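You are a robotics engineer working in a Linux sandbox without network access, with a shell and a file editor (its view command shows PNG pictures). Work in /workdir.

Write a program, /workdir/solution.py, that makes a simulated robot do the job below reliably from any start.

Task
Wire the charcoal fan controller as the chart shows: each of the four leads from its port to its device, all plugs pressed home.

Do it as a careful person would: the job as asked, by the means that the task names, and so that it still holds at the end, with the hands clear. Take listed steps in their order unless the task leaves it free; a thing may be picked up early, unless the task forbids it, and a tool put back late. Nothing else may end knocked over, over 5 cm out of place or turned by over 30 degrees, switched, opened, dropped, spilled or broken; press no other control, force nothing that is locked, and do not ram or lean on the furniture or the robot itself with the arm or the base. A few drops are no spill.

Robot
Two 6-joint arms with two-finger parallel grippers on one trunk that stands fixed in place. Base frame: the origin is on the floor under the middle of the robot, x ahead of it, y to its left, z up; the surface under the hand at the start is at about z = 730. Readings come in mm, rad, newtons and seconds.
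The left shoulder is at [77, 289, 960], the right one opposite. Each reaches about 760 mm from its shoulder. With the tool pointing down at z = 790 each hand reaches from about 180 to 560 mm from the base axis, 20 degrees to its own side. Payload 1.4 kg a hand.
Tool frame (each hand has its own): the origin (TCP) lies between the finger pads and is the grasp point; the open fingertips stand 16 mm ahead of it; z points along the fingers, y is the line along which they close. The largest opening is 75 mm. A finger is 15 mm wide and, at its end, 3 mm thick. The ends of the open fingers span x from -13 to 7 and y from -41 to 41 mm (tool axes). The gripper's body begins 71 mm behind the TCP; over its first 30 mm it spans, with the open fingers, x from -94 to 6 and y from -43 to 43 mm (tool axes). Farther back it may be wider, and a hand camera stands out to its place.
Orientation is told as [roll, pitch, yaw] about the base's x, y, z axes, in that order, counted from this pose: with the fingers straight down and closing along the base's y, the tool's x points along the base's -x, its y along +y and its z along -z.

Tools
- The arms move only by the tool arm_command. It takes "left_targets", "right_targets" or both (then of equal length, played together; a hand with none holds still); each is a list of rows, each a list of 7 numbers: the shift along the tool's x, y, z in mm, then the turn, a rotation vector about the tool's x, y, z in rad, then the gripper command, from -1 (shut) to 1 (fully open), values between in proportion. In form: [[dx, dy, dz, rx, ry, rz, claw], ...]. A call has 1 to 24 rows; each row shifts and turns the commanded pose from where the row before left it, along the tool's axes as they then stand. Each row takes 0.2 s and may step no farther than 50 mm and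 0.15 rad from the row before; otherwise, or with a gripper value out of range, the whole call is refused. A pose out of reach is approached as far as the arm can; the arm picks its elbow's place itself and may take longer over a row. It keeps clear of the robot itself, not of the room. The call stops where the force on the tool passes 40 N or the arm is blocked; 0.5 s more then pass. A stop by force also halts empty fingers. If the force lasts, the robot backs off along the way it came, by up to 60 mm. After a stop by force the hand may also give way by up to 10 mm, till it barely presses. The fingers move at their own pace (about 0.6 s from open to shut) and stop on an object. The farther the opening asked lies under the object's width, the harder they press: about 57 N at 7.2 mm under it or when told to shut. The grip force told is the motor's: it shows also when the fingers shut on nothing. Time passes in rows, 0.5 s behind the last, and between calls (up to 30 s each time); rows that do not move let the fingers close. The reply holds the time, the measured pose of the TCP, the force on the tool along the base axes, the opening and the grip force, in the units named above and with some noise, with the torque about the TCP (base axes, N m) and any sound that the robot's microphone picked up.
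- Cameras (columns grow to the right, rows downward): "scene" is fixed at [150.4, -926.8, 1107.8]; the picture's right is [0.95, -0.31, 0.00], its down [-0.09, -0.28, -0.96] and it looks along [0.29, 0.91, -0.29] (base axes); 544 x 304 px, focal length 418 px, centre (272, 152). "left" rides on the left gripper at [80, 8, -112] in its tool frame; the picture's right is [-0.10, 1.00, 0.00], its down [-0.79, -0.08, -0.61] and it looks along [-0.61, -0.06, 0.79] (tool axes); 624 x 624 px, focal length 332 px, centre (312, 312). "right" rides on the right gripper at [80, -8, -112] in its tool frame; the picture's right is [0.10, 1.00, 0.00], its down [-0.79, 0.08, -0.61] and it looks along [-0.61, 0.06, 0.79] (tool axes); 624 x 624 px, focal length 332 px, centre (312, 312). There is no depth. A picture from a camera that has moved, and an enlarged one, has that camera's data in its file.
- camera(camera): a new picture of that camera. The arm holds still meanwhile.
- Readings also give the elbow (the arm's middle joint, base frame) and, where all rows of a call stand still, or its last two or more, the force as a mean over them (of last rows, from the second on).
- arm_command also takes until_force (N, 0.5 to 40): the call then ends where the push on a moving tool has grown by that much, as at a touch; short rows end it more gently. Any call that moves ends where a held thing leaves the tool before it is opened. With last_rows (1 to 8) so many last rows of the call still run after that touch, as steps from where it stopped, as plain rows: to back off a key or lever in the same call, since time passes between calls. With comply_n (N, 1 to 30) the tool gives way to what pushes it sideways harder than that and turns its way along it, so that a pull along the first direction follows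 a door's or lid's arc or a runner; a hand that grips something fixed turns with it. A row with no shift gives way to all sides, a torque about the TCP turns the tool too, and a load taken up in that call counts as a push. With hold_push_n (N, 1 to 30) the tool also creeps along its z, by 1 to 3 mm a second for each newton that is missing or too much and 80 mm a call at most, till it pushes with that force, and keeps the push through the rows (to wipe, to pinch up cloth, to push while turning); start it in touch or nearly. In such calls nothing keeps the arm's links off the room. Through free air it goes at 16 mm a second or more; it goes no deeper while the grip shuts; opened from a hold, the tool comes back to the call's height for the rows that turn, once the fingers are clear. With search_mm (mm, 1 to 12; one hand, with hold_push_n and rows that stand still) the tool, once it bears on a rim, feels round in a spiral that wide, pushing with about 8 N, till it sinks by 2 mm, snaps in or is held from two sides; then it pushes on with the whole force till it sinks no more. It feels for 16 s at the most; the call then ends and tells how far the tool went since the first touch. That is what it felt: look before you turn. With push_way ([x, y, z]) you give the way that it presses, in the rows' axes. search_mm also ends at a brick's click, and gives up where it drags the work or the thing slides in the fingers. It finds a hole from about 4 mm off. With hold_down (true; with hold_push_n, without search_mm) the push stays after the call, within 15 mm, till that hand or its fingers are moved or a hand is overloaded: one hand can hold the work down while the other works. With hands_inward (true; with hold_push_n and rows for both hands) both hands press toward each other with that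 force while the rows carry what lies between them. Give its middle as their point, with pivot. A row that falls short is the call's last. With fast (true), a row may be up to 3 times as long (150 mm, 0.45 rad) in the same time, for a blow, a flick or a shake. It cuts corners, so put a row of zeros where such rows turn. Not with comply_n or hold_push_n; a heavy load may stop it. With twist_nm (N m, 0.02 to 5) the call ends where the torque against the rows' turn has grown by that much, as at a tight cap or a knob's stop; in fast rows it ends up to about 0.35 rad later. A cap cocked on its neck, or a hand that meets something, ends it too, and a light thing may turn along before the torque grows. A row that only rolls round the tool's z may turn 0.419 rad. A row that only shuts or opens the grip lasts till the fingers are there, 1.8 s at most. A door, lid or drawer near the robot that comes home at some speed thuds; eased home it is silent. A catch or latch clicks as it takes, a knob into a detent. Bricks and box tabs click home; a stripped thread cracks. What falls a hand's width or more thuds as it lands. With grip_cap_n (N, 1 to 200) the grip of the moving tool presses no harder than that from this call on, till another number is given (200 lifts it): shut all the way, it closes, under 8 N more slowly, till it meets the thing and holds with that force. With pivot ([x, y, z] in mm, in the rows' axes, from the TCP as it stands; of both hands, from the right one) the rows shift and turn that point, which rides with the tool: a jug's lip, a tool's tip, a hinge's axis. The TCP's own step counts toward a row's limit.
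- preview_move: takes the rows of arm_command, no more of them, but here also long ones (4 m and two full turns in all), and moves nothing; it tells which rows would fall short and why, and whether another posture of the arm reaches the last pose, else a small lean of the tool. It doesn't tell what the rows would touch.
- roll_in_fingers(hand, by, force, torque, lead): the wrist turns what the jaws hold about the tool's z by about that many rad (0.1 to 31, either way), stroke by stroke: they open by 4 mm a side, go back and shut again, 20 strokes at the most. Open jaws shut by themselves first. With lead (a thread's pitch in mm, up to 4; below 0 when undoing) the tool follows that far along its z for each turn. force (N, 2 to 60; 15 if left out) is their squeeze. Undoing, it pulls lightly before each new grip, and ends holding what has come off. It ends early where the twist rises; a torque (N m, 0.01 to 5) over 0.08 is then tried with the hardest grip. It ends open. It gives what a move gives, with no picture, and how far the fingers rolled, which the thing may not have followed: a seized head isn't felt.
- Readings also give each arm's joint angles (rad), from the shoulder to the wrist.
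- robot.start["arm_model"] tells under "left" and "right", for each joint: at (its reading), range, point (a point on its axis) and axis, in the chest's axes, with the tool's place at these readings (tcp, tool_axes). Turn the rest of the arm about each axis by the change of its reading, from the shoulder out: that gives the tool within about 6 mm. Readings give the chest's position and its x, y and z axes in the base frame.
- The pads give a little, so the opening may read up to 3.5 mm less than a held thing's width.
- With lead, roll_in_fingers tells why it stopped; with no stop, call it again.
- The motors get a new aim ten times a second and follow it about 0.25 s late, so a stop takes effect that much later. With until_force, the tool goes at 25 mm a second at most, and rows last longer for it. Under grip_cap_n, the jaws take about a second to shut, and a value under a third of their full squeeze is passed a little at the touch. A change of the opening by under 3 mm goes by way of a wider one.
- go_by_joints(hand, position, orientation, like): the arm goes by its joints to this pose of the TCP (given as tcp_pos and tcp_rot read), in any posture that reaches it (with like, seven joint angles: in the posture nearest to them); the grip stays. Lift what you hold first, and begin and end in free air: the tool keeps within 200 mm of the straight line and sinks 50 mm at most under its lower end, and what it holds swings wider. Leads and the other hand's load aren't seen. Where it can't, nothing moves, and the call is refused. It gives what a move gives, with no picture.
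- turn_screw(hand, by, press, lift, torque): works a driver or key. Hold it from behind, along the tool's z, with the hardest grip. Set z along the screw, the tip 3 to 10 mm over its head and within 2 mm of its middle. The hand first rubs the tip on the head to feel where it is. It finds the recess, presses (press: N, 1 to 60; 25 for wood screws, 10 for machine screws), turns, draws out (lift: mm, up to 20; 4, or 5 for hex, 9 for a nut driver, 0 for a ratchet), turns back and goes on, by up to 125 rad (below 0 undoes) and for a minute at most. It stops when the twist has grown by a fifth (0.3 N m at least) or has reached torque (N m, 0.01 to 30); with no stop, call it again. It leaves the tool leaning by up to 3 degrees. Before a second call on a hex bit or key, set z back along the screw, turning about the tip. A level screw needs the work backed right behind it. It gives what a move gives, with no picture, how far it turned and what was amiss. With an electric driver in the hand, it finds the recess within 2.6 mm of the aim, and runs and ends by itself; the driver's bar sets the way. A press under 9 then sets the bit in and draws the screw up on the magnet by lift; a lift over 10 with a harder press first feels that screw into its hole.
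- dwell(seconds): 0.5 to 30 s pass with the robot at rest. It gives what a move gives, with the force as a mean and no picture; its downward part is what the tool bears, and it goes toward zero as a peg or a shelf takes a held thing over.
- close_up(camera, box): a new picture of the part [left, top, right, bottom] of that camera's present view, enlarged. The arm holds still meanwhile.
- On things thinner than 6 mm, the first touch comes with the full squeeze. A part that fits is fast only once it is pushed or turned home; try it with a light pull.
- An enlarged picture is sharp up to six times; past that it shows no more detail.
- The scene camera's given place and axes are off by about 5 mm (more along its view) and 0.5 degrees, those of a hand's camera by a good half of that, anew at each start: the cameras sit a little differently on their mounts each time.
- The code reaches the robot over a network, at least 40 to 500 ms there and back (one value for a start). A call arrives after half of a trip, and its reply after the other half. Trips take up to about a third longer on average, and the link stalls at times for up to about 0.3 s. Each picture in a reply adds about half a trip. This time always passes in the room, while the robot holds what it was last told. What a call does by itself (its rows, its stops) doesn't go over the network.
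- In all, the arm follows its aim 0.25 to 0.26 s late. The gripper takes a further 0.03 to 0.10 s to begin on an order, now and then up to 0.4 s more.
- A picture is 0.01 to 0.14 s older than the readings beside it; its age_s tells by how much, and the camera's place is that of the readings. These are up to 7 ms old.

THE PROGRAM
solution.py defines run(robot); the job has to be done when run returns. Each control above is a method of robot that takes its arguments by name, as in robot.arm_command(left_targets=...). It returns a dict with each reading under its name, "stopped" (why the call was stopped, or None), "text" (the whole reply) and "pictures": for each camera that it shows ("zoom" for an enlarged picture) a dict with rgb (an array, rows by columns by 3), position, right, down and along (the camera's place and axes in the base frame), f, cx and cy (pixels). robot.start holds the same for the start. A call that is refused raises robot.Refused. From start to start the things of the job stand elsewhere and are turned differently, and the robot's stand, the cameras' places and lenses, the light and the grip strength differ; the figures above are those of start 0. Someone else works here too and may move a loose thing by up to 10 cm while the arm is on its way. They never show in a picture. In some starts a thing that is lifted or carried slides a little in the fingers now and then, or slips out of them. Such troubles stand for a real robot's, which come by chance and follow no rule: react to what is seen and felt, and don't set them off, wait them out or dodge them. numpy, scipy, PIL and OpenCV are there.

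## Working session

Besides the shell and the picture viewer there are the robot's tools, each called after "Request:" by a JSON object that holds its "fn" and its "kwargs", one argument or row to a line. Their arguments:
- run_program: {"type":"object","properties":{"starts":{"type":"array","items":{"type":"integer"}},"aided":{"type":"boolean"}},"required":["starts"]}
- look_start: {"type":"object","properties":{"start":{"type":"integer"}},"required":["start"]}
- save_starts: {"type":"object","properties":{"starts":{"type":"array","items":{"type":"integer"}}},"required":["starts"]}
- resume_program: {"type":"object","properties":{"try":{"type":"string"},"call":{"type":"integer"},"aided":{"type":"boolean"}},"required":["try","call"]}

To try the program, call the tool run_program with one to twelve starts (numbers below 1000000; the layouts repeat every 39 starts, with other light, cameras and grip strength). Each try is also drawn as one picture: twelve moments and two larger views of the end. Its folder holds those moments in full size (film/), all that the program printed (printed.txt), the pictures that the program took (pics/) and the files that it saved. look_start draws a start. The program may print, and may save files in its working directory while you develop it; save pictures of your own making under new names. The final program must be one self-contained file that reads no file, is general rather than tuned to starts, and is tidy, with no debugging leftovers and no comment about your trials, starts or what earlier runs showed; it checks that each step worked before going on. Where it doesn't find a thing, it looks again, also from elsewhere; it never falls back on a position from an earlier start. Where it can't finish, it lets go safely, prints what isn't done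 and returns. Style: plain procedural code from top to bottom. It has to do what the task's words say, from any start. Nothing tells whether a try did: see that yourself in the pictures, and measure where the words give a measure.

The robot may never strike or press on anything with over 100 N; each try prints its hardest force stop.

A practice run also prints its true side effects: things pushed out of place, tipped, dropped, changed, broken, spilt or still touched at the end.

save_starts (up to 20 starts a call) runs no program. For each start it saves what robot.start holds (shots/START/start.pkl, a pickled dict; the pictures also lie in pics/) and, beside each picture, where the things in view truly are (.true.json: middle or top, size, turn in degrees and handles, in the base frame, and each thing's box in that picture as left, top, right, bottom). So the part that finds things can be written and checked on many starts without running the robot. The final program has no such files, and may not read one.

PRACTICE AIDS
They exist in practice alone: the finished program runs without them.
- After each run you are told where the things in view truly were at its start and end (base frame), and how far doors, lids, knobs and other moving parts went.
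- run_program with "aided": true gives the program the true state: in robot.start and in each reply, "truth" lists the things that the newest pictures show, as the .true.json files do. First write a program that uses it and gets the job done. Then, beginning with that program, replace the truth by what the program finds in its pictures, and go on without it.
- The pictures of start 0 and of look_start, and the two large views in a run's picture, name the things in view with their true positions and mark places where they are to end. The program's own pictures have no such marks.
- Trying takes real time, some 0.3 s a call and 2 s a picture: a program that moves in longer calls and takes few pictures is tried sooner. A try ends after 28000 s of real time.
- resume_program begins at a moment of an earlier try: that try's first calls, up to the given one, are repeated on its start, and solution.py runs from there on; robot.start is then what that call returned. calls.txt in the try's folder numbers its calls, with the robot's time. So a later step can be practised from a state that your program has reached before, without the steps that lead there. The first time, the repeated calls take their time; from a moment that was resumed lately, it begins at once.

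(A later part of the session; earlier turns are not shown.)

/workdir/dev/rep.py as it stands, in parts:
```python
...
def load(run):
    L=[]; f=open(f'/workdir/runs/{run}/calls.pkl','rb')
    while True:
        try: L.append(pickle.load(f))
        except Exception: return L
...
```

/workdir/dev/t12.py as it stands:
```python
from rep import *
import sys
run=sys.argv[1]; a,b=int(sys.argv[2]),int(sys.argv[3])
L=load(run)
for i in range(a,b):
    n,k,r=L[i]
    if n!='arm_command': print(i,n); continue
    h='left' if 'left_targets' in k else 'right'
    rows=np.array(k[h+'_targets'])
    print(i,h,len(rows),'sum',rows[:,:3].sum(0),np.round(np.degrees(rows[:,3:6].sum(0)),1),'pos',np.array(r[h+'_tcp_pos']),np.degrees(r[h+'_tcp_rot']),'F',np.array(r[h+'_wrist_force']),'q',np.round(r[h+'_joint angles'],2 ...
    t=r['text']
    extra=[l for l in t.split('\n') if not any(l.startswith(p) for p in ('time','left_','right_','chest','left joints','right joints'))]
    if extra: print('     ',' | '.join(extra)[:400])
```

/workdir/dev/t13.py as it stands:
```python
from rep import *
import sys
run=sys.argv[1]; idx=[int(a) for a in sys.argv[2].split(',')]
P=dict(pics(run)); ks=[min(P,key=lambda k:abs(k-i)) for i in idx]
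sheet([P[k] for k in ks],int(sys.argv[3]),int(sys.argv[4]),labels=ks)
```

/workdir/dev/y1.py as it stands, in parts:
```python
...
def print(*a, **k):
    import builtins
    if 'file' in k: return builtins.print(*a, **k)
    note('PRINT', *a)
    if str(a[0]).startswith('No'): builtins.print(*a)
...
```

View /workdir/view/t.png

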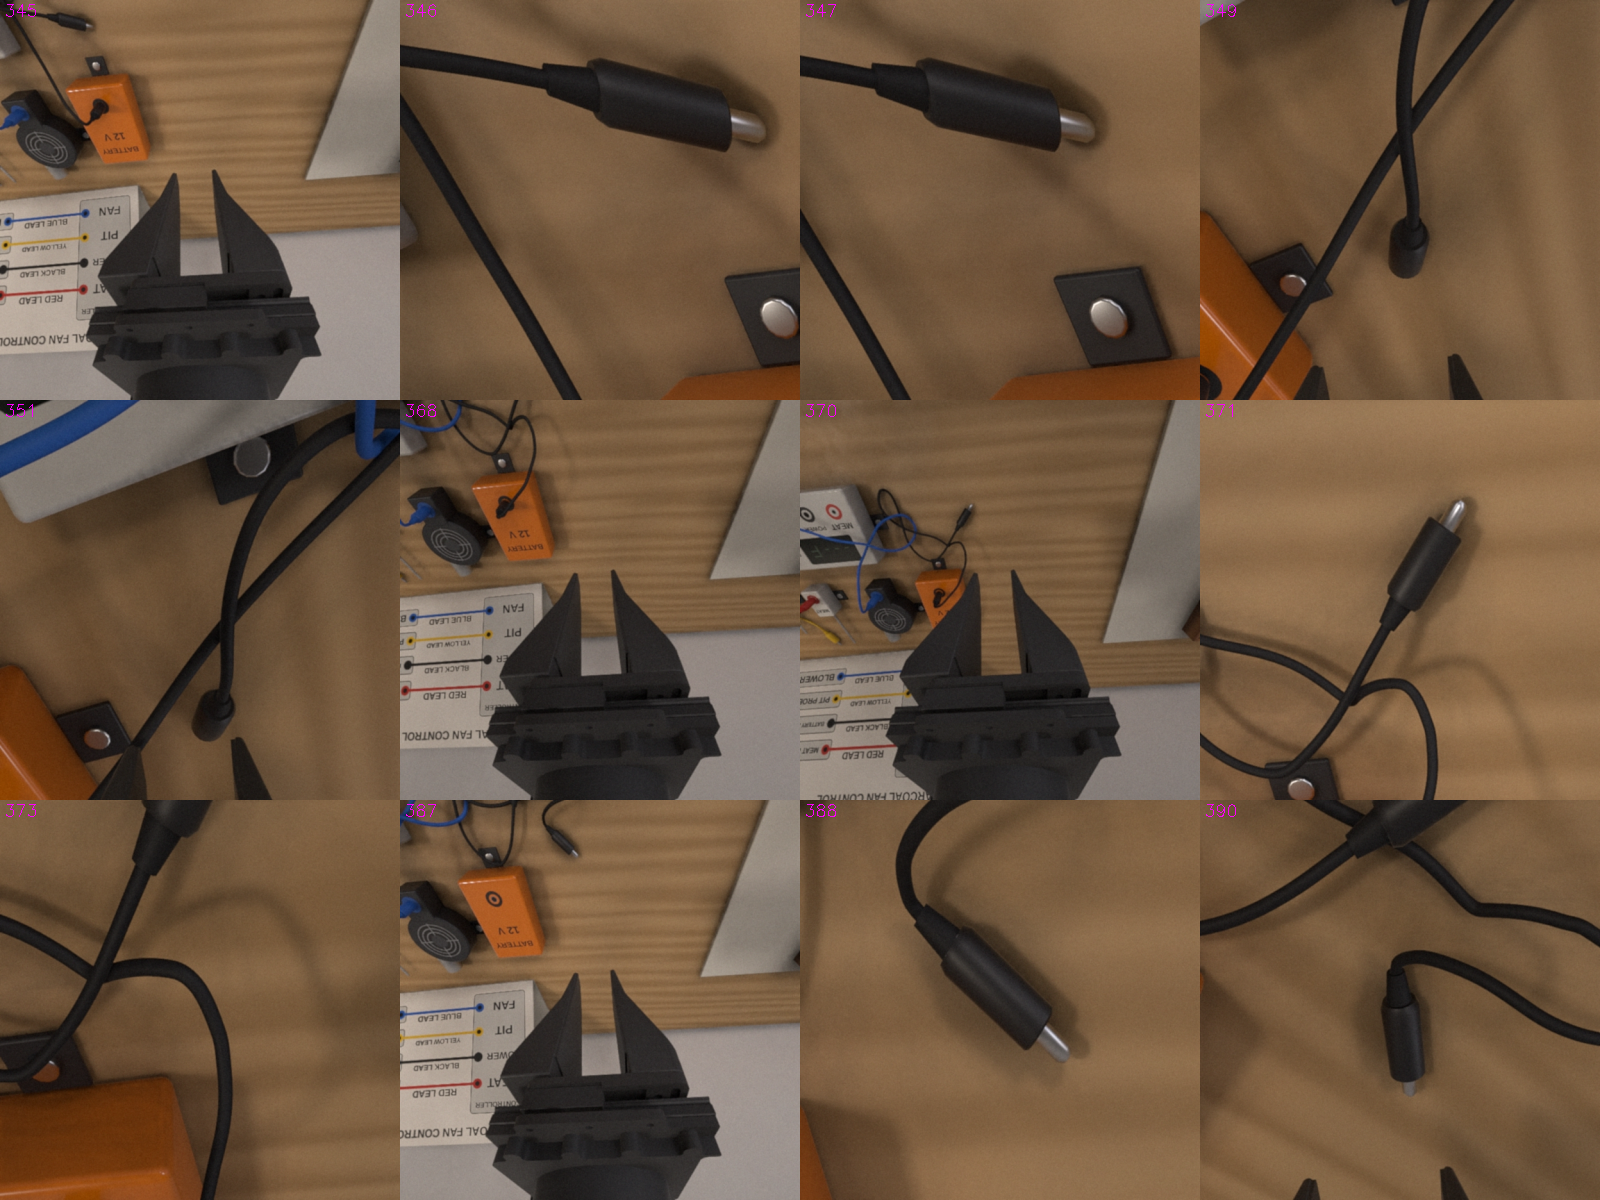

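```bash
cd /workdir/dev; OMP_NUM_THREADS=1 python t13.py 023_start25 342,343,345,355,357,365,371,377,819,820,822,824 4 400; cat > nt.sh <<'E'
#!/bin/bash
# compact notes
grep -v '^[0-9]* *pin \|  miss\|peck\| push \|held \|hover\|down \|grip' /workdir/runs/$1/notes.txt | sed 's/array//g; s/[][(),]//g; s/\.[0-9]\b//g; s/\. / /g; s/  */ /g; s/15 22 29 35//; s/no piece.*/NP/; s/survey/S/; s/fetch/F/; s/ 6$//' | cut -c1-110 | awk -v a=${2:-0} -v b=${3:-9999} '$1>=a && $1<=b {printf "%s%s", ($2=="=="?"\n":" | "), $0}'; echo
E
chmod +x nt.sh; ./nt.sh 023_start17; ./nt.sh 023_start38 360
```

```text
 | 30 bench 387 -29 729 -0
30 == 'black' 'device' 22  t 26 | 32 S black 0  | 35 S black 1  | 37 S black 0  | 40 S black 1 0.81 179 311 29 33 | 42 room 34 tilt 15 180 312 4 | 91 home 7 19 snap True 11
94 == 'blue' 'device' 28  t 125 | 98 S blue 5 1 240 263 10 36 1 245 308 21 36 | 100 room 37 tilt 29 241 260 5 | 136 home 11 19 snap True 11
140 == 'yellow' 'device' 22  t 46 | 144 S yellow 4 0.98 219 -208 25 41 1 239 -251 24 42 | 146 room 42 tilt 22 220 -205 | 180 home 9 19 snap True 13
183 == 'red' 'device' 22  t 238 | 186 S red 1 0.75 358 -363 28 10 | 186 F 226 -434 1 26 30 129 -0 to 140 -295 | 195 pinched 0 | 196 F 118 -433 1 41 10 268 -78 to 180 -295 | 205 pinched 2 | 214 S red 1 0.98 213 -226 -106 10 | 214 F 204 -117 1 -42 30 105 0 to 140 -320 | 216 NP | 216 F 204 -117 1 -43 30 120 0 to 140 -320 | 218 NP | 218 PRINT right hand plug_in: no plug could be taken
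220 == 'red' 'device' 22  t 291 | 224 S red 2 1 212 -225 -106 10 1 299 -296 -63 60 | 224 F 209 -120 1 -45 30 171 0 to 140 -320 | 226 NP | 226 F 201 -113 1 -41 30 180 0 to 140 -320 | 228 NP | 228 F 209 -120 1 -45 30 100 0 to 140 -320 | 230 NP | 230 F 201 -113 1 -41 30 106 0 to 140 -320 | 232 NP | 232 F 202 -114 1 -41 30 120 0 to 140 -320 | 234 NP | 238 S red 2 0.98 212 -225 -107 10 1 299 -296 -63 12 | 238 F 204 -115 1 -42 30 175 0 to 140 -320 | 240 NP | 240 F 204 -115 1 -42 30 105 0 to 140 -320 | 242 NP | 242 F 202 -114 1 -42 30 120 0 to 140 -320 | 244 NP | 244 PRINT right hand plug_in: no plug could be taken
246 == 'red' 'device' 22  t 324 | 250 S red 3 1.02 299 -295 -63 60 1 212 -224 -106 10 | 250 F 204 -115 1 -42 30 175 0 to 140 -320 | 252 NP | 252 F 204 -115 1 -42 30 103 0 to 140 -320 | 254 NP | 254 F 204 -115 1 -42 30 120 0 to 140 -320 | 256 NP | 260 S red 2 0.96 212 -225 -106 10 1 300 -296 -63 13 | 260 F 206 -116 1 -44 30 103 0 to 140 -320 | 262 NP | 262 F 204 -114 1 -42 30 120 0 to 140 -320 | 264 NP | 264 PRINT right hand plug_in: no plug could be taken
267 == 'blue' 'port' 22  t 185 | 270 S blue 2 1 244 301 33 60 | 272 room 57 tilt 29 245 300 5 | 322 home 8 19 snap True 11
325 == 'black' 'port' 22  t 420 | 327 S black 0  | 329 S black 0  | 332 S black 1  | 334 S black 0  | 337 S black 1  | 342 S black 3  | 342 F 163 363 1 48 10 120 -0 to 140 270 | 344 NP | 344 F 140 331 1 47 10 120 -0 to 140 270 | 352 pinched 2 | 359 S black 0  | 363 S black 2  | 366 S black 1  | 369 S black 1  | 372 S black 1  | 377 S black 3  | 377 F 116 501 1 -1 10 120 0 to 140 295 | 379 NP | 379 F 58 116 1 -12 10 120 -0 to 140 295 | 386 pinched 0 | 387 F 70 113 1 -14 20 120 -0 to 140 295 | 389 NP | 389 F -60 109 1 -79 10 120 0 to 140 420 | 396 pinched 2 | 404 S black 1 0.67 57 416 -36 10 | 404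 F 143 500 1 0 10 120 0 to 140 295 | 406 NP | 406 F 55 207 1 -58 10 120 0 to 140 295 | 414 pinched 2 | 421 S black 0  | 424 S black 1 0.88 62 398 44 35 | 426 not seen | 426 F 8 330 1 89 10 75 -0 to 140 420 | 434 pinched 2 | 442 S black 1 0.87 142 463 40 42 | 444 not seen | 444 F 86 431 1 20 10 51 -0 to 140 295 | 451 pinched 2 | 456 PRINT left hand plug_in: no plug could be taken
458 == 'black' 'port' 22  t 603 | 461 S black 1  | 463 S black 0  | 465 S black 0  | 468 S black 1  | 471 S black 1  | 476 S black 3  | 476 F 117 502 1 1 10 120 0 to 140 295 | 478 NP | 478 F 149 371 1 -10 10 120 0 to 140 295 | 487 pinched 0 | 494 S black 0  | 496 S black 0  | 498 S black 0  | 500 S black 0  | 504 S black 2  | 508 S black 2  | 508 F 116 501 1 -1 10 120 0 to 180 295 | 510 NP | 510 F 86 286 1 -23 10 120 0 to 180 295 | 512 NP | 512 F 96 282 1 -25 10 120 0 to 180 295 | 520 pinched 2 | 527 S black 0  | 530 S black 1 0.69 31 269 76 19 | 532 not seen | 532 F 62 208 1 -67 10 60 78 to 60 295 | 540 pinched 2 | 547 S black 0  | 550 S black 1  | 553 S black 1  | 555 S black 0  | 557 S black 0  | 562 S black 3  | 562 F 100 338 1 -24 10 120 0 to 140 270 | 569 pinched 2 | 576 S black 0  | 578 S black 0  | 581 S black 1  | 583 S black 0  | 586 S black 1  | 591 S black 3  | 591 F 67 277 1 -11 10 120 0 to 140 295 | 600 pinched 2 | 605 PRINT left hand plug_in: no plug could be taken
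607 == 'black' 'port' 22  t 786 | 609 S black 0  | 611 S black 0  | 613 S black 0  | 615 S black 0  | 618 S black 1  | 624 S black 4  | 624 F 141 502 1 0 10 120 0 to 180 295 | 626 NP | 626 F 68 288 1 -5 10 120 -0 to 180 295 | 635 pinched 2 | 642 S black 0  | 644 S black 0  | 647 S black 1  | 649 S black 0  | 652 S black 1  | 658 S black 4  | 658 F 70 294 1 6 10 120 -0 to 140 295 | 666 pinched 2 | 673 S black 0  | 676 S black 1 0 65 266 70 28 | 678 not seen | 678 F 102 296 1 -8 10 60 78 to 60 295 | 686 pinched 2 | 693 S black 0  | 696 S black 1  | 699 S black 1  | 702 S black 1 0 34 288 56 10 | 702 F 8 205 1 -81 10 75 78 to 100 295 | 704 NP | 704 F 27 206 1 90 10 75 -0 to 140 295 | 707 NP | 707 F 78 247 1 -64 10 75 78 to 100 295 | 710 NP | 710 F 57 231 1 -47 10 120 0 to 140 295 | 719 pinched 0 | 720 F 64 224 1 -39 10 120 0 to 140 295 | 728 pinched 2 | 735 S black 0  | 737 S black 0  | 740 S black 1  | 743 S black 1  | 746 S black 1  | 750 S black 2  | 750 F 91 281 1 -61 10 120 0 to 140 295 | 757 pinched 0 | 758 F 87 291 1 -67 10 120 0 to 140 295 | 765 pinched 0 | 766 F 97 272 1 -56 10 120 0 to 140 295 | 774 pinched 0 | 775 F 98 285 1 -63 10 120 0 to 140 420 | 777 NP | 777 F 62 264 1 -84 10 120 0 to 140 420 | 779 NP | 779 F 42 253 1 -17 10 120 0 to 140 420 | 786 pinched 2 | 791 PRINT left hand plug_in: no plug could be taken
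794 == 'red' 'port' 22  t 353 | 798 S red 3 0.98 298 -293 -62 52 0.88 212 -222 -106 10 | 798 F 204 -114 1 -43 30 175 0 to 140 -320 | 800 NP | 800 F 204 -114 1 -43 30 103 0 to 140 -320 | 802 NP | 802 F 203 -112 1 -41 30 120 0 to 140 -320 | 804 NP | 808 S red 2 0.98 213 -225 -106 10 1 300 -296 -63 10 | 808 F 206 -116 1 -43 30 103 0 to 140 -320 | 810 NP | 810 F 207 -118 1 -45 30 172 0 to 140 -320 | 811 CAP
 | 363 home 11 19 snap True 14
366 == 'yellow' 'port' 22  t 631 | 369 S yellow 1 1 262 -189 -10 60 | 369 F 111 -204 1 -1 30 142 0 to 180 -295 | 378 pinched 1 | 386 S yellow 1 0.92 180 -260 -50 60 | 388 room 60 tilt 15 179 -257 5 | 447 PRINT right hand plug_in: the plug did not swing round as it should | 452 !! : row 1 row 1: the arm can't take that pose from this posture; short by 0 mm and 0.052 rad | 453 PRINT right hand let_go: a move was out of reach
455 == 'yellow' 'port' 22  t 786 | 458 S yellow 2 0.96 200 -273 140 21 | 458 F 192 -296 1 -8 10 30 0 to 140 -295 | 467 pinched 0 | 475 S yellow 2 0.92 134 -275 103 27 | 477 room 24.75 tilt 15 133 -272 5 | 535 home 9 19 snap True 14
539 == 'blue' 'port' 22  t 513 | 542 S blue 3 1.02 264 329 -10 60 | 544 room 60 tilt 15 264 331 5 | 600 home 4 19 snap True 8
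603 == 'black' 'port' 22  t 1019 | 605 S black 0  | 607 S black 0  | 609 S black 0  | 611 S black 0  | 613 S black 0  | 615 S black 0  | 615 F 144 502 1 1 10 120 0 to 140 270 | 617 NP | 617 F 117 502 1 0 10 120 0 to 140 270 | 618 CAP
```

View /workdir/view/t.png

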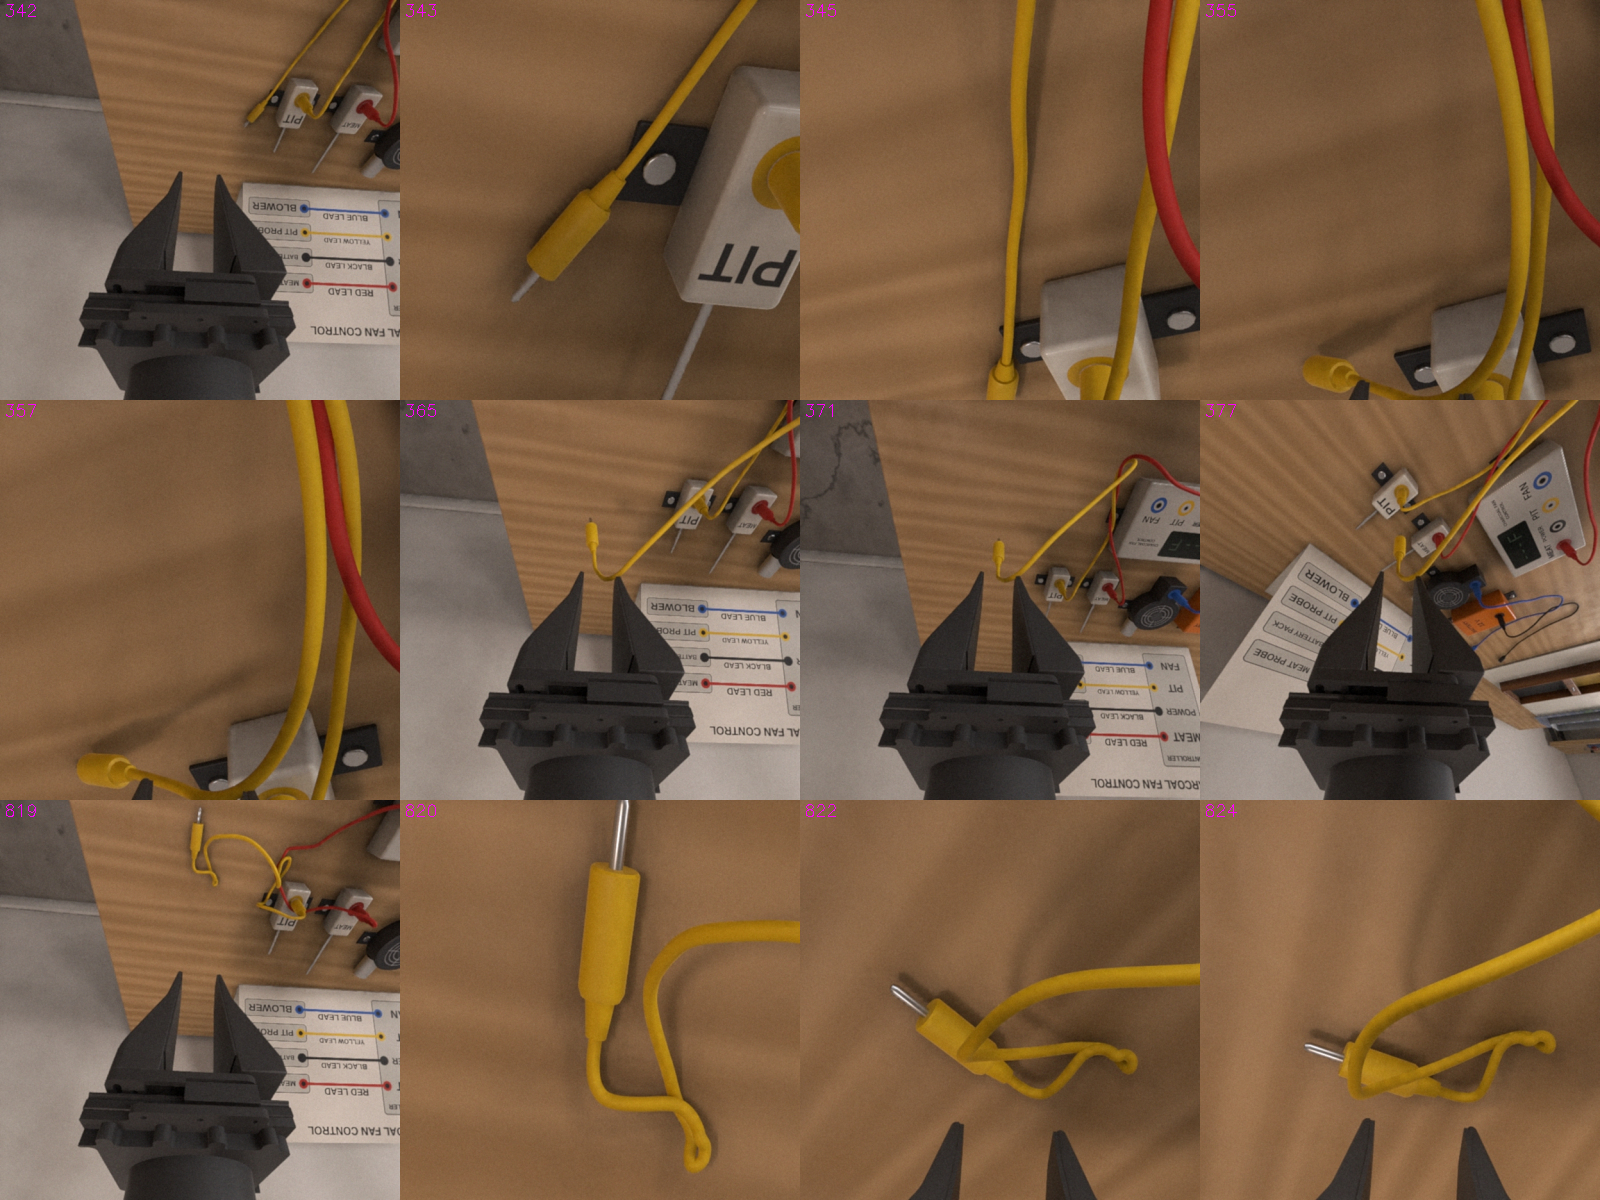

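```bash
cd /workdir/dev; OMP_NUM_THREADS=1 python t13.py 023_start17 32,34,39,185,213,223,327,329,331,423,426,444 4 400; cp ../view/t.png ../view/t2.png;  OMP_NUM_THREADS=1 python t13.py 023_start38 605,607,609,611,613,615 3 500; ./nt.sh 023_start38 0 365
```

```text
 | 37 bench 285 72 730 -0
37 == 'yellow' 'device' 22  t 47 | 40 S yellow 2 1 284 -223 -16 26 | 40 F 246 -215 1 1 10 30 0 to 140 -395 | 48 pinched 2 | 57 S yellow 3 1 161 -393 -46 60 1 295 -183 -1 42 | 59 room 60 tilt 15 159 -394 5 | 102 home 10 19 snap True 15
105 == 'red' 'device' 22  t 197 | 108 S red 1 1 326 -277 15 10 | 108 F 259 -289 1 2 10 60 0 to 140 -295 | 116 pinched 2 | 124 S red 1 1 151 -293 -7 60 | 126 room 60 tilt 15 150 -291 4 | 172 home 11 19 snap True 15
176 == 'black' 'device' 22  t 77 | 180 S black 2 0.94 185 314 6 10 0.75 180 362 6 42 | 182 room 43 tilt 15 179 364 3 | 227 home 5 19 snap True 10
230 == 'blue' 'device' 22  t 405 | 234 S blue 4 1 265 332 -19 41 1 250 287 -19 42 | 236 room 42 tilt 15 250 284 5 | 270 home 0 None False -0 | 280 home 0 None False -0 | 292 home 4 19 snap True 9
296 == 'red' 'port' 22  t 318 | 298 S red 0  | 300 S red 0  | 303 S red 2 1 312 -311 -20 48 | 303 F 265 -292 1 -23 10 39 0 to 220 -245 | 312 pinched 2 | 320 S red 1 1 230 -253 -2 60 | 322 room 60 tilt 15 230 -250 4 | 363 home 11 19 snap True 14
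```

View /workdir/view/t2.png

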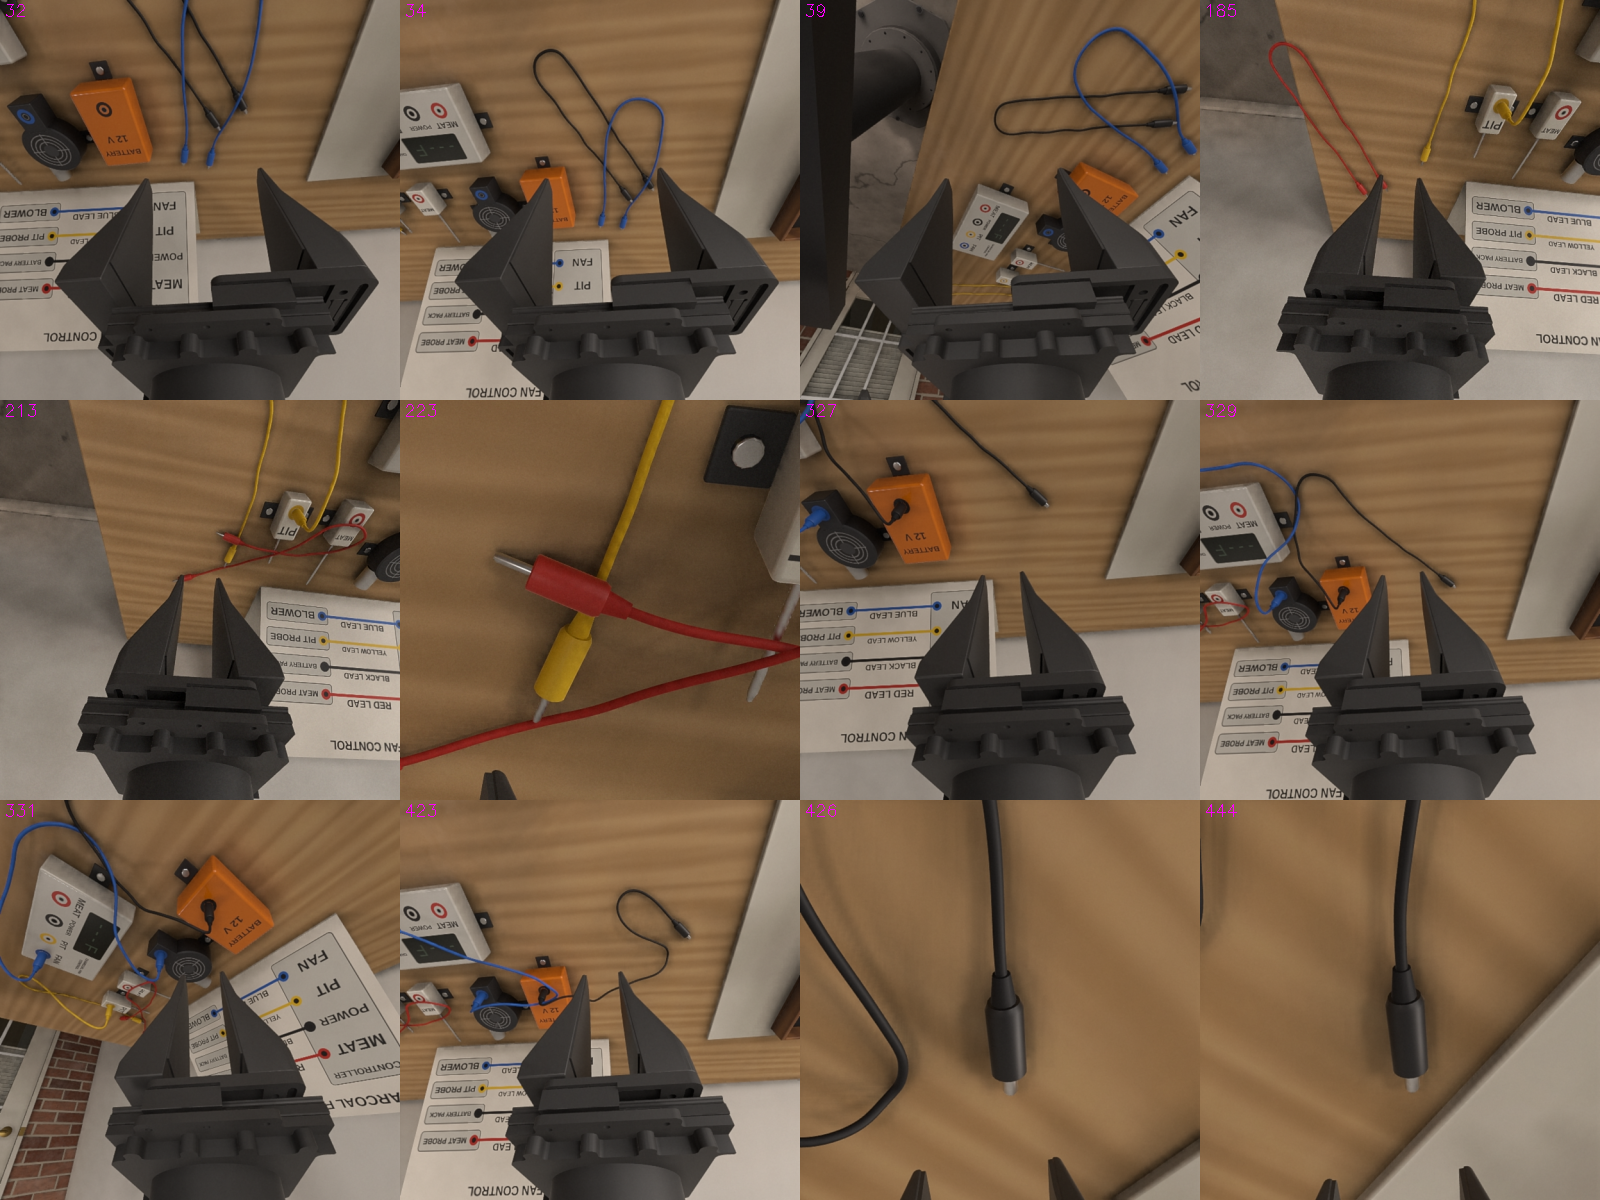

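View /workdir/view/t.png

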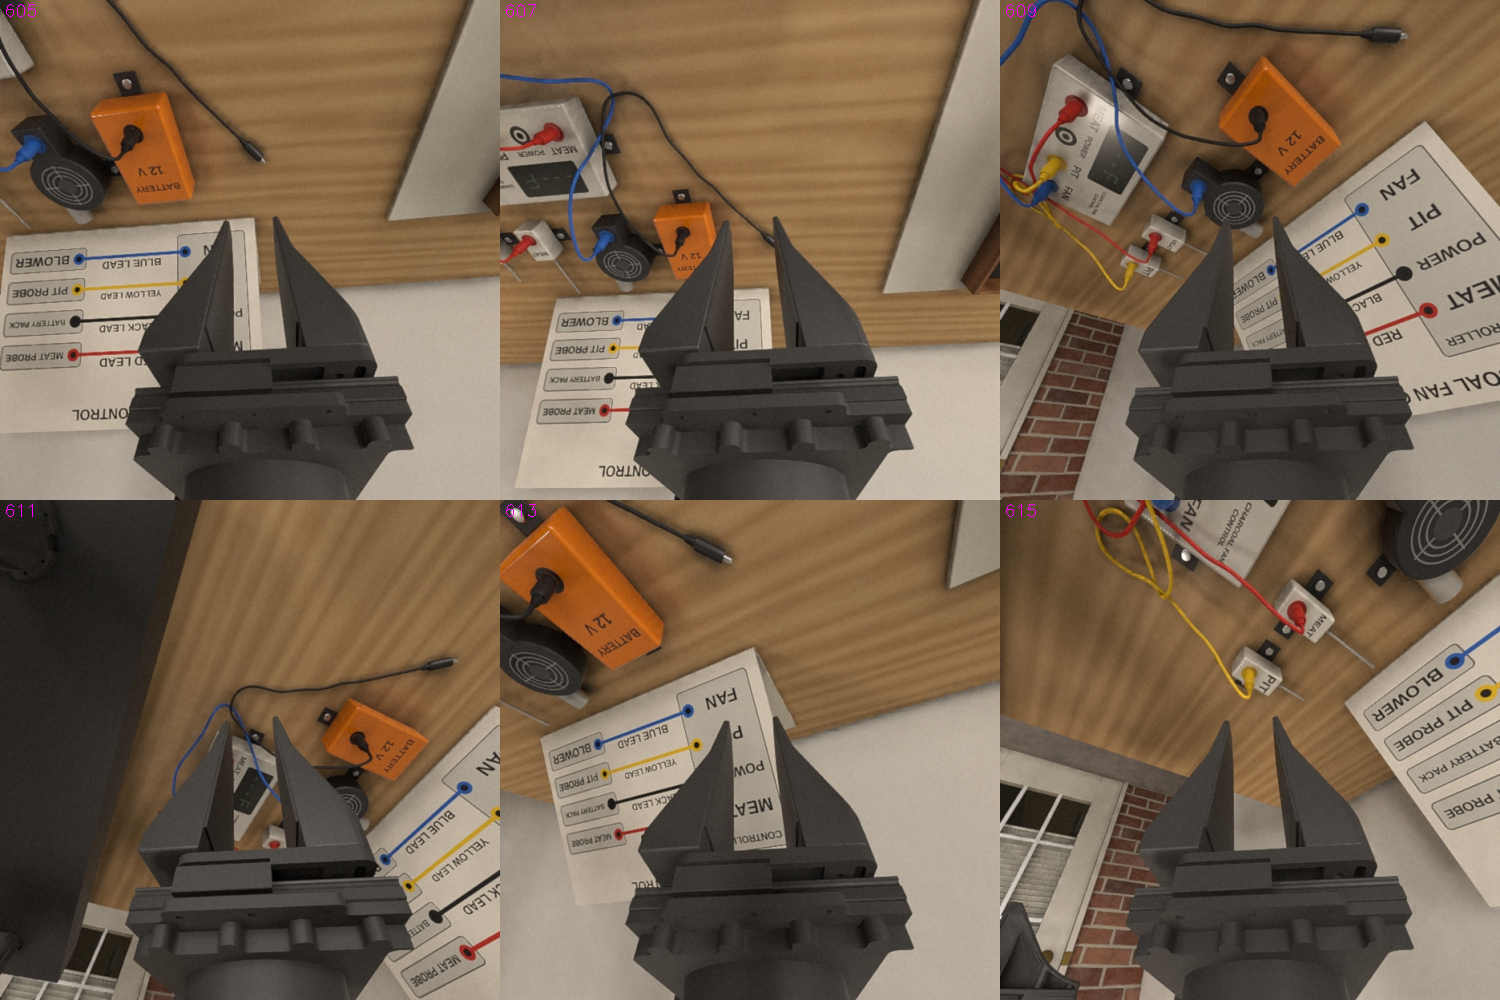

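```bash
cd /workdir/dev; for s in 0 1 25 35 6 13 17 18 8 23 36 38; do echo -n "$s: "; grep pinched ../runs/023_start$s/notes.txt | awk '{printf "%s:%s ",$1,$3}'; echo; done; ./nt.sh 023_start36 | cut -c1-900; OMP_NUM_THREADS=1 python t12.py 023_start25 346 354 | cut -c1-150
```

```text
0: 410:0.0 418:2.7 
1: 47:2.3 257:2.0 
25: 232:2.5 352:0.0 452:6.4 514:2.8 567:6.8 616:8.7 655:2.0 676:2.2 693:0.0 718:2.8 
35: 159:0.7 288:2.4 447:2.4 
6: 46:2.6 274:2.9 339:2.3 403:2.3 
13: 49:2.0 155:2.0 361:2.4 380:2.7 600:2.4 617:2.4 638:2.4 658:0.0 667:2.4 682:3.1 
17: 195:0.0 205:2.4 352:2.4 386:0.0 396:2.4 414:2.4 434:2.4 451:2.4 487:0.4 520:2.0 540:2.4 569:2.4 600:2.4 635:2.8 666:2.4 686:2.8 719:0.0 728:2.4 757:0.0 765:0.0 774:0.0 786:2.4 
18: 395:3.1 455:3.1 470:2.7 487:0.0 496:2.3 584:5.5 
8: 189:2.0 324:0.5 
23: 426:0.0 441:0.0 451:2.6 468:2.6 
36: 44:2.7 229:2.7 346:1.5 362:1.5 378:2.7 396:0.0 406:0.0 416:3.0 433:2.7 450:2.3 465:2.7 482:0.0 494:2.7 511:0.0 523:2.7 562:3.0 772:2.7 
38: 48:2.5 116:2.9 312:2.1 378:1.1 467:0.8 
 | 33 bench 384 18 732 0
33 == 'yellow' 'device' 22  t 35 | 37 S yellow 6 1 221 -139 -10 13 1 212 -185 -10 27 | 37 F 127 -242 1 61 10 93 -0 to 140 -295 | 44 pinched 2 | 52 S yellow 2 1 160 -276 -21 60 | 54 room 57.75 tilt 15 159 -271 5 | 90 home 2 None False 0 | 102 home 10 19 snap True 13
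105 == 'red' 'device' 22  t 159 | 109 S red 2 1 197 -374 39 41 1 228 -412 37 39 | 111 room 42.75 tilt 15 197 -374 3 | 159 home 13 19 snap True 15
163 == 'black' 'device' 22  t 56 | 167 S black 4 0.71 126 393 -27 22 0.65 149 436 -27 42 | 169 room 21 tilt 15 125 394 4 | 212 home 8 19 snap True 10
215 == 'blue' 'device' 22  t 300 | 219 S blue 5 1 249 237 -30 28 0.98 273 278 -30 41 | 219 F 214 257 1 -28 20 30 0 to 180 295 | 229 pinched 2 | 238 S blue 4 1 198 284 12 24 1 275 279 -28 33 | 240 room 23.25 tilt 15 198 280 4 | 273 home 7 19 snap True 10
277 == 'red' 'port' 22  t 234 | 280 S red 2 1 230 -385 -44 60 | 282 room 59.25 tilt 22 231 -388 3 | 332 home 12 19 snap True 15
335 == 'yellow' 'port' 22  t 460 | 338 S yellow 2 1 222 -139 -8 13 | 338 F 63 -229 1 21 10 120 -0 to 140 -270 | 346 pinched 1 | 354 S yellow 2 1 227 -138 -9 16 | 354 F 61 -246 1 -4 10 120 0 to 140 -295 | 362 pinched 1 | 370 S yellow 2 1 227 -138 -9 16 | 370 F 68 -262 1 4 10 120 0 to 180 -295 | 378 pinched 2 | 386 S yellow 2 1 232 -132 -6 24 | 386 F 169 -210 1 31 20 91 -0 to 140 -270 | 388 NP | 388 F 143 -236 1 77 10 124 -0 to 140 -270 | 396 pinched 0 | 397 F 126 -225 1 12 10 130 -0 to 140 -270 | 406 pinched 0 | 407 F 68 -282 1 -1 10 120 0 to 140 -270 | 416 pinched 3 | 423 S yellow 0  | 426 S yellow 1 1 218 -142 -4 10 | 426 F 75 -265 1 8 10 120 -0 to 140 -270 | 433 pinched 2 | 438 PRINT right hand plug_in: no plug could be taken
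440 == 'yellow' 'port' 22  t 606 | 443 S yellow 2 1 227 -141 -8 13 | 443 F 66 -257 1 -5 10 120 0 to 140 -270 | 450 pinched 2 | 458 S yellow 2 1 230 -141 -5 13 | 458 F 68 -262 1 -4 10 120 0 to 180 -295 | 465 pinched 2 | 473 S yellow 1 1 235 -135 -10 20 | 473 F 161 -216 1 27 10 100 -0 to 180 -295 | 482 pinched 0 | 483 F 173 -208 1 37 30 88 -0 to 180 -295 | 485 NP | 485 F 153 -219 1 20 10 108 -0 to 180 -295 | 487 NP | 487 F 71 -284 1 0 10 120 0 to 180 -295 | 494 pinched 2 | 502 S yellow 2 1 236 -131 -6 24 | 502 F 164 -210 1 27 20 97 -0 to 180 -295 | 511 pinched 0 | 512 F 154 -214 1 20 10 108 -0 to 180 -295 | 514 NP | 514 F 130 -235 1 84 10 136 -0 to 180 -295 | 523 pinched 2 | 531 S yellow 2 1 237 -130 -8 25 | 533 room 34 tilt 35 240 -123 5
550 == 'yellow' 'port' 22  t 758 | 553 S yellow 2 0.96 104 -236 -122 42 | 553 F 120 -198 1 -90 10 30 0 to 180 -295 | 562 pinched 3 | 570 S yellow 6 0.81 172 -305 -78 53 | 572 room 60 tilt 15 169 -304 4 | 613 home 12 26 False 13 | 627 home 1 None False -0 | 639 home 10 26 False 11 | 649 home 1 None False | 659 home 1 None False -0 | 678 home 11 26 False 14 | 692 home 3 26 False 2 | 706 home 4 26 False 7 | 720 home 10 26 False 13 | 730 home 2 None False 1 | 740 home 1 None False -0 | 756 home 9 19 snap True 13
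760 == 'blue' 'port' 22  t 385 | 763 S blue 2 1 273 269 13 60 | 763 F 234 258 1 17 20 30 -0 to 180 295 | 772 pinched 2 | 778 CAP
346 right 3 sum [23.5  5.7 38.2] [-0.3 -0.  -0.4] pos [433.1 -89.4 777.7] [  1.  -33.4 -23.7] F [-0.8 -0.7  1.8] q [0.62, 0.64, 0.0, 1.87, 0.3, 2.05, 
347 right 2 sum [11.4 -2.7 12.3] [ 0.7  0.2 -0.2] pos [428.8 -91.8 761.2] [  0.1 -33.  -23.3] F [0.6 0.8 1. ] q [0.62, 0.67, 0.0, 1.89, 0.26, 2.05, 0.
348 right 1 sum [-1.4  1.   0.3] [ 0.2  0.4 -0.6] pos [427.2 -93.8 758.5] [ -0.8 -32.6 -22.6] F [-1.  -1.6  0.9] q [0.62, 0.68, 0.0, 1.88, 0.26, 2.05,
349 right 1 sum [2.  0.  0.5] [0.1 0.  0.4] pos [427.  -93.4 758.4] [ -0.8 -32.6 -22.5] F [-1.4 -1.1  1. ] q [0.62, 0.68, 0.0, 1.88, 0.26, 2.05, 0.94]
350 right 3 sum [ 7.5 -2.2 10.5] [ 0.2 -0.   0.2] pos [426.  -93.6 751.5] [ -1.  -32.5 -22.8] F [-2.6 -1.1  5.5] q [0.62, 0.7, 0.0, 1.88, 0.25, 2.06, 
351 right 1 sum [-5.5  0.9 -7.1] [-0.2  0.2  0. ] pos [426.6 -94.3 752.5] [ -1.  -32.5 -22.8] F [-0.2  0.9 -0.4] q [0.62, 0.7, 0.0, 1.88, 0.26, 2.06, 
352 right 1 sum [0. 0. 0.] [ 0. -0. -0.] pos [426.  -93.4 752.4] [ -1.1 -32.5 -22.7] F [ 0.  -0.6  0.2] q [0.62, 0.7, 0.0, 1.88, 0.26, 2.06, 0.95]
353 right 1 sum [0. 0. 0.] [ 0. -0. -0.] pos [426.1 -93.5 752.3] [ -1.1 -32.5 -22.7] F [-0.9 -1.3  0.5] q [0.62, 0.7, 0.0, 1.88, 0.26, 2.06, 0.95]
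```

```bash
cd /workdir/dev; awk '$1>=596 && $1<=642' ../runs/023_start36/notes.txt | sed 's/array//g' | cut -c1-120; OMP_NUM_THREADS=1 python t13.py 023_start36 597,600,606,614,633,640,672,679,714,721,750,336 4 400;  cat > t20.py <<'E'
from rep import *
for run in sys.argv[1:]:
    L=load(run); t=0; T={}; 
    for i,(n,k,r) in enumerate(L[1:]):
        if 'time' in r: 
            d=r['time']-t; t=r['time']; rows=len(k.get('left_targets') or k.get('right_targets') or [])
            e=T.setdefault(n,[0,0,0]); e[0]+=1; e[1]+=d; e[2]+=rows
    print(run,{n:(e[0],round(e[1]),e[2]) for n,e in T.items()})
E
OMP_NUM_THREADS=1 python t20.py 023_start38 023_start0 023_start18
```

```text
596 push 4.7 7.4 (([-0.6,  1.1,  9.2]), 18, 0.88)
599 held (([-1.2,  1. , 10.1]), 20, 0.97)
601     pin (([-3.4,  1.4, 10.9]), 26, 0.97)
604     pin (([-3.9,  1.4, 11.6]), 27, 1.03)
604 hover 0 [ 1.1  2.2 -1.7] [0.9 2.1 0.1]
607 peck [ 0.8  0.8 -1.2]
608     pin None
608   miss [-2.5 -0.1] -2.8 True
613 home 12.0 26  False 13.7
614     pin (([-3.1,  1.3, 10.5]), 26, 0.64)
614   miss [-17.4  -1.2] -12.2 False
620 peck [ 0.7  0.2 -0.6]
621     pin (([-1.7,  1.2,  8. ]), 17, 0.71)
621   miss [3.6 0.4] 0.6 False
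624 peck [-1.1 -0.6  0.4]
625     pin (([-5.2,  1.5, 12.6]), 31, 0.69)
625   miss [-1.4 -0.5] 1.1 False
627 home 1.1 None  False -0.3
628     pin (([-4. ,  1.4, 11.5]), 28, 0.69)
628   miss [-7.6 -0.6] -0.8 False
633 peck [ 0.6  0.5 -0.4]
634     pin (([-11.5,   2.2,  20.8]), 19, 0.6)
634   miss [-2.8 -0.2] -2.8 True
639 home 10.2 26  False 11.5
640     pin (([-3. ,  1.3, 10.3]), 26, 0.64)
640   miss [-17.1  -1.1] -11.7 False
023_start38 {'arm_command': (465, 1052, 1811)}
023_start0 {'arm_command': (375, 611, 1473)}
023_start18 {'arm_command': (477, 915, 1984)}
```

View /workdir/view/t.png

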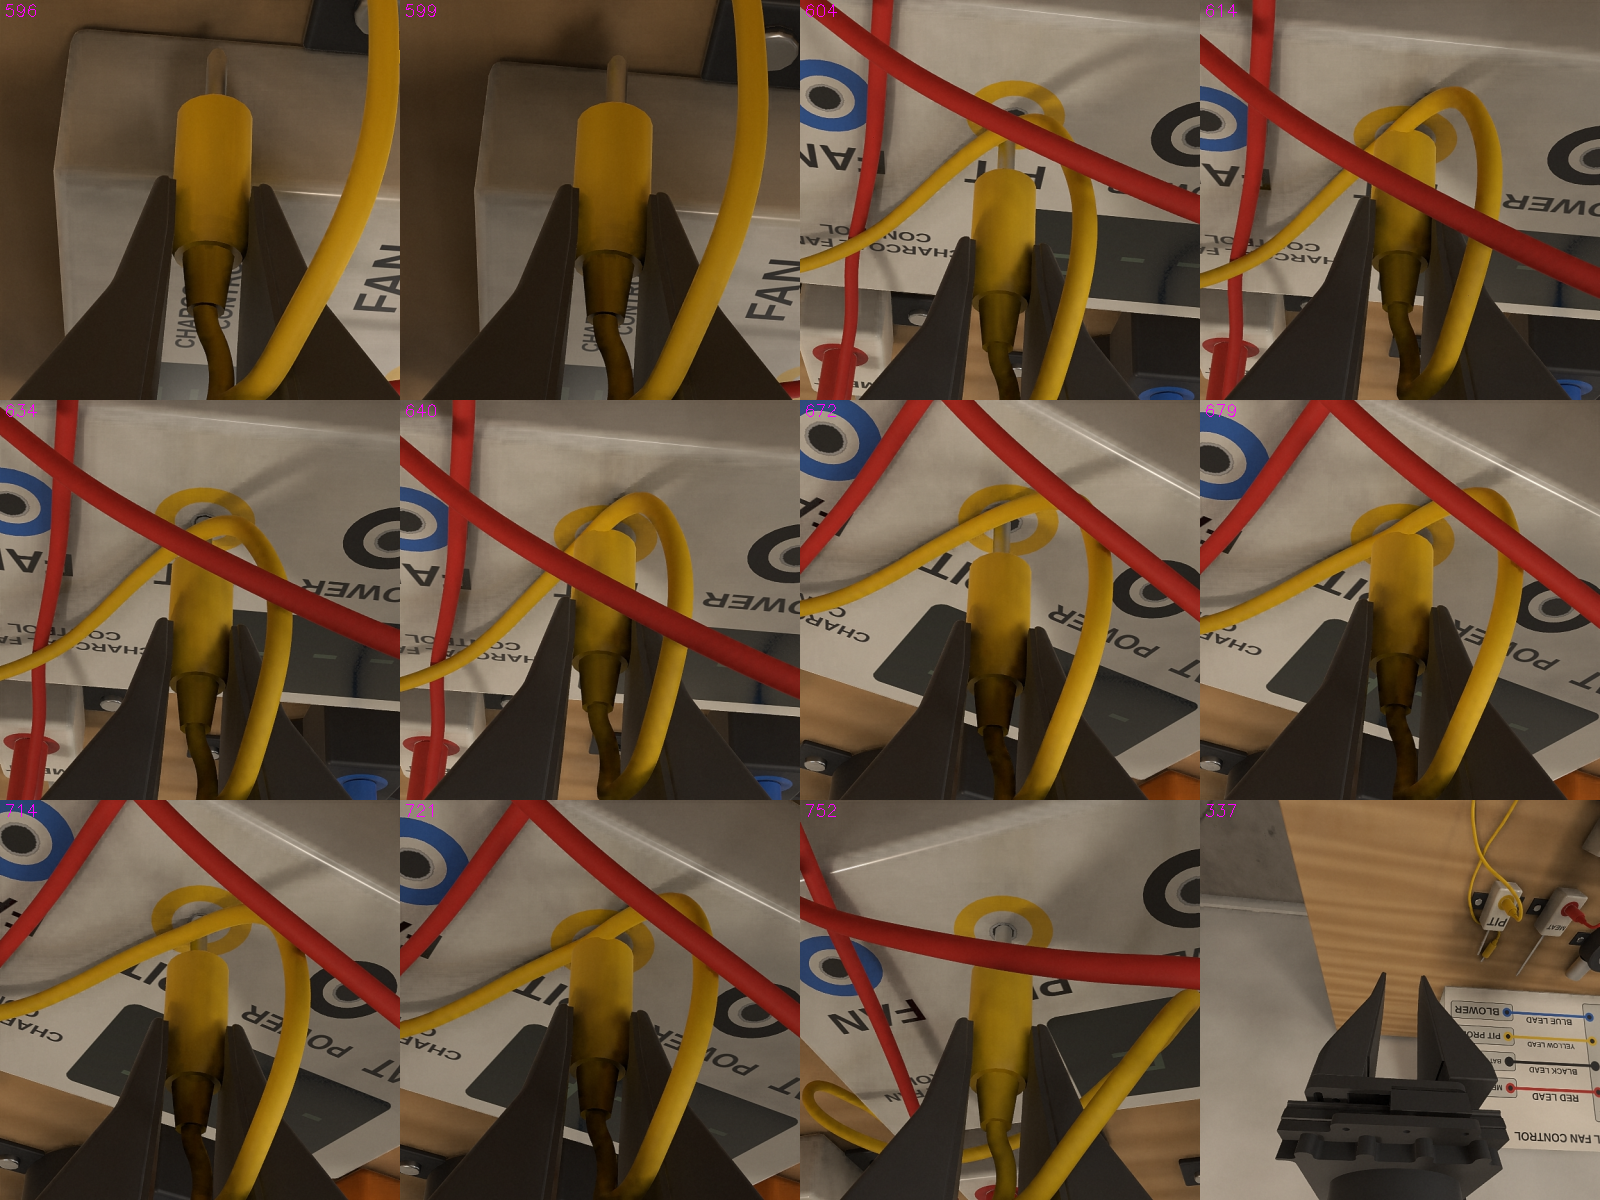

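```bash
cd /workdir/dev; cat t18.py; cat t15.py; cp -r ../src src_023; export OMP_NUM_THREADS=1; (time python t14.py 023_start{0,1,25,35,6,13}) 2>&1 | tail -9 & python t14.py 023_start{17,18,8,23,36,38}; wait; du -sh ../runs; df -h /workdir | tail -1
```

```text
# offline check of free_plugs' first stage + smoke test
from rep import *
import sol,time
sol.note=lambda *a:None
for run in ('021_start25','021_start35'):
    arms,bench,cal,V=pickle.load(open(f'/workdir/runs/{run}/views.pkl','rb'))
    for v in [v for v in V if v.kind=='camera'][:40:3]:
        v.rgb=v.rgb.astype(np.float32); tgt=at_height(v,[312,160],730); s=''
        for c in (('black','blue') if v.arm.name=='left' else ('red','yellow')):
            T=[np.array(t['centre']) for t in v.truth if t['name']==c+' plug' and t['tilt']>60]
            G=[g for g in find_plugs(v,c,bench.table,tgt[:2]-330,tgt[:2]+330) if g.score>.45 and clearance(bench,np.linspace(middle_of(g),v.camera[:3,3],100))>0]
            s+=' %s(%d) '%(c,len(T))+' '.join('%.2f%s'%(g.score,'+' if any(np.linalg.norm(middle_of(g)-t)<16 for t in T) else 'x') for g in G)
        print(v.i,s)
    del V
from rep import *
ims=[]
for run,ids in (('021_start25',(179,757,759,841)),('021_start1',(36,38)),('021_start35',(330,)),('021_start0',(36,))):
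    arms,bench,cal,V=pickle.load(open(f'/workdir/runs/{run}/views.pkl','rb'))
    for i in ids:
        v=min([v for v in V if v.kind=='camera'],key=lambda v:abs(v.i-i)); v.rgb=v.rgb.astype(np.float32)
        print(run,v.i,np.median(v.arm.whites,0))
        ims.append(np.vstack([v.rgb[:330],np.dstack([colour_map(v,'black')[:330]*255]*3)]))
sheet(ims,4,500)
023_start17 [387.1 -29.5 729.9] 254
023_start18 [435.2  19.8 729.5] 159
023_start8 [384.   74.5 729.8] 118
023_start23 [335.7  71.4 730.7] 130
023_start36 [384.   18.7 732.4] 157
023_start38 [285.6  72.2 730.1] 137
023_start1 [290.2 -76.  727. ] 128
023_start25 [337.   75.4 729.8] 337
023_start35 [437.3  73.8 728.7] 103
023_start6 [280.4 -30.4 733.8] 129
023_start13 [386.2 -37.5 727.3] 164

real	1m49.226s
user	1m41.672s
sys	0m3.883s
12G	../runs
/dev/vda        252G   14G   68G  17% /
```

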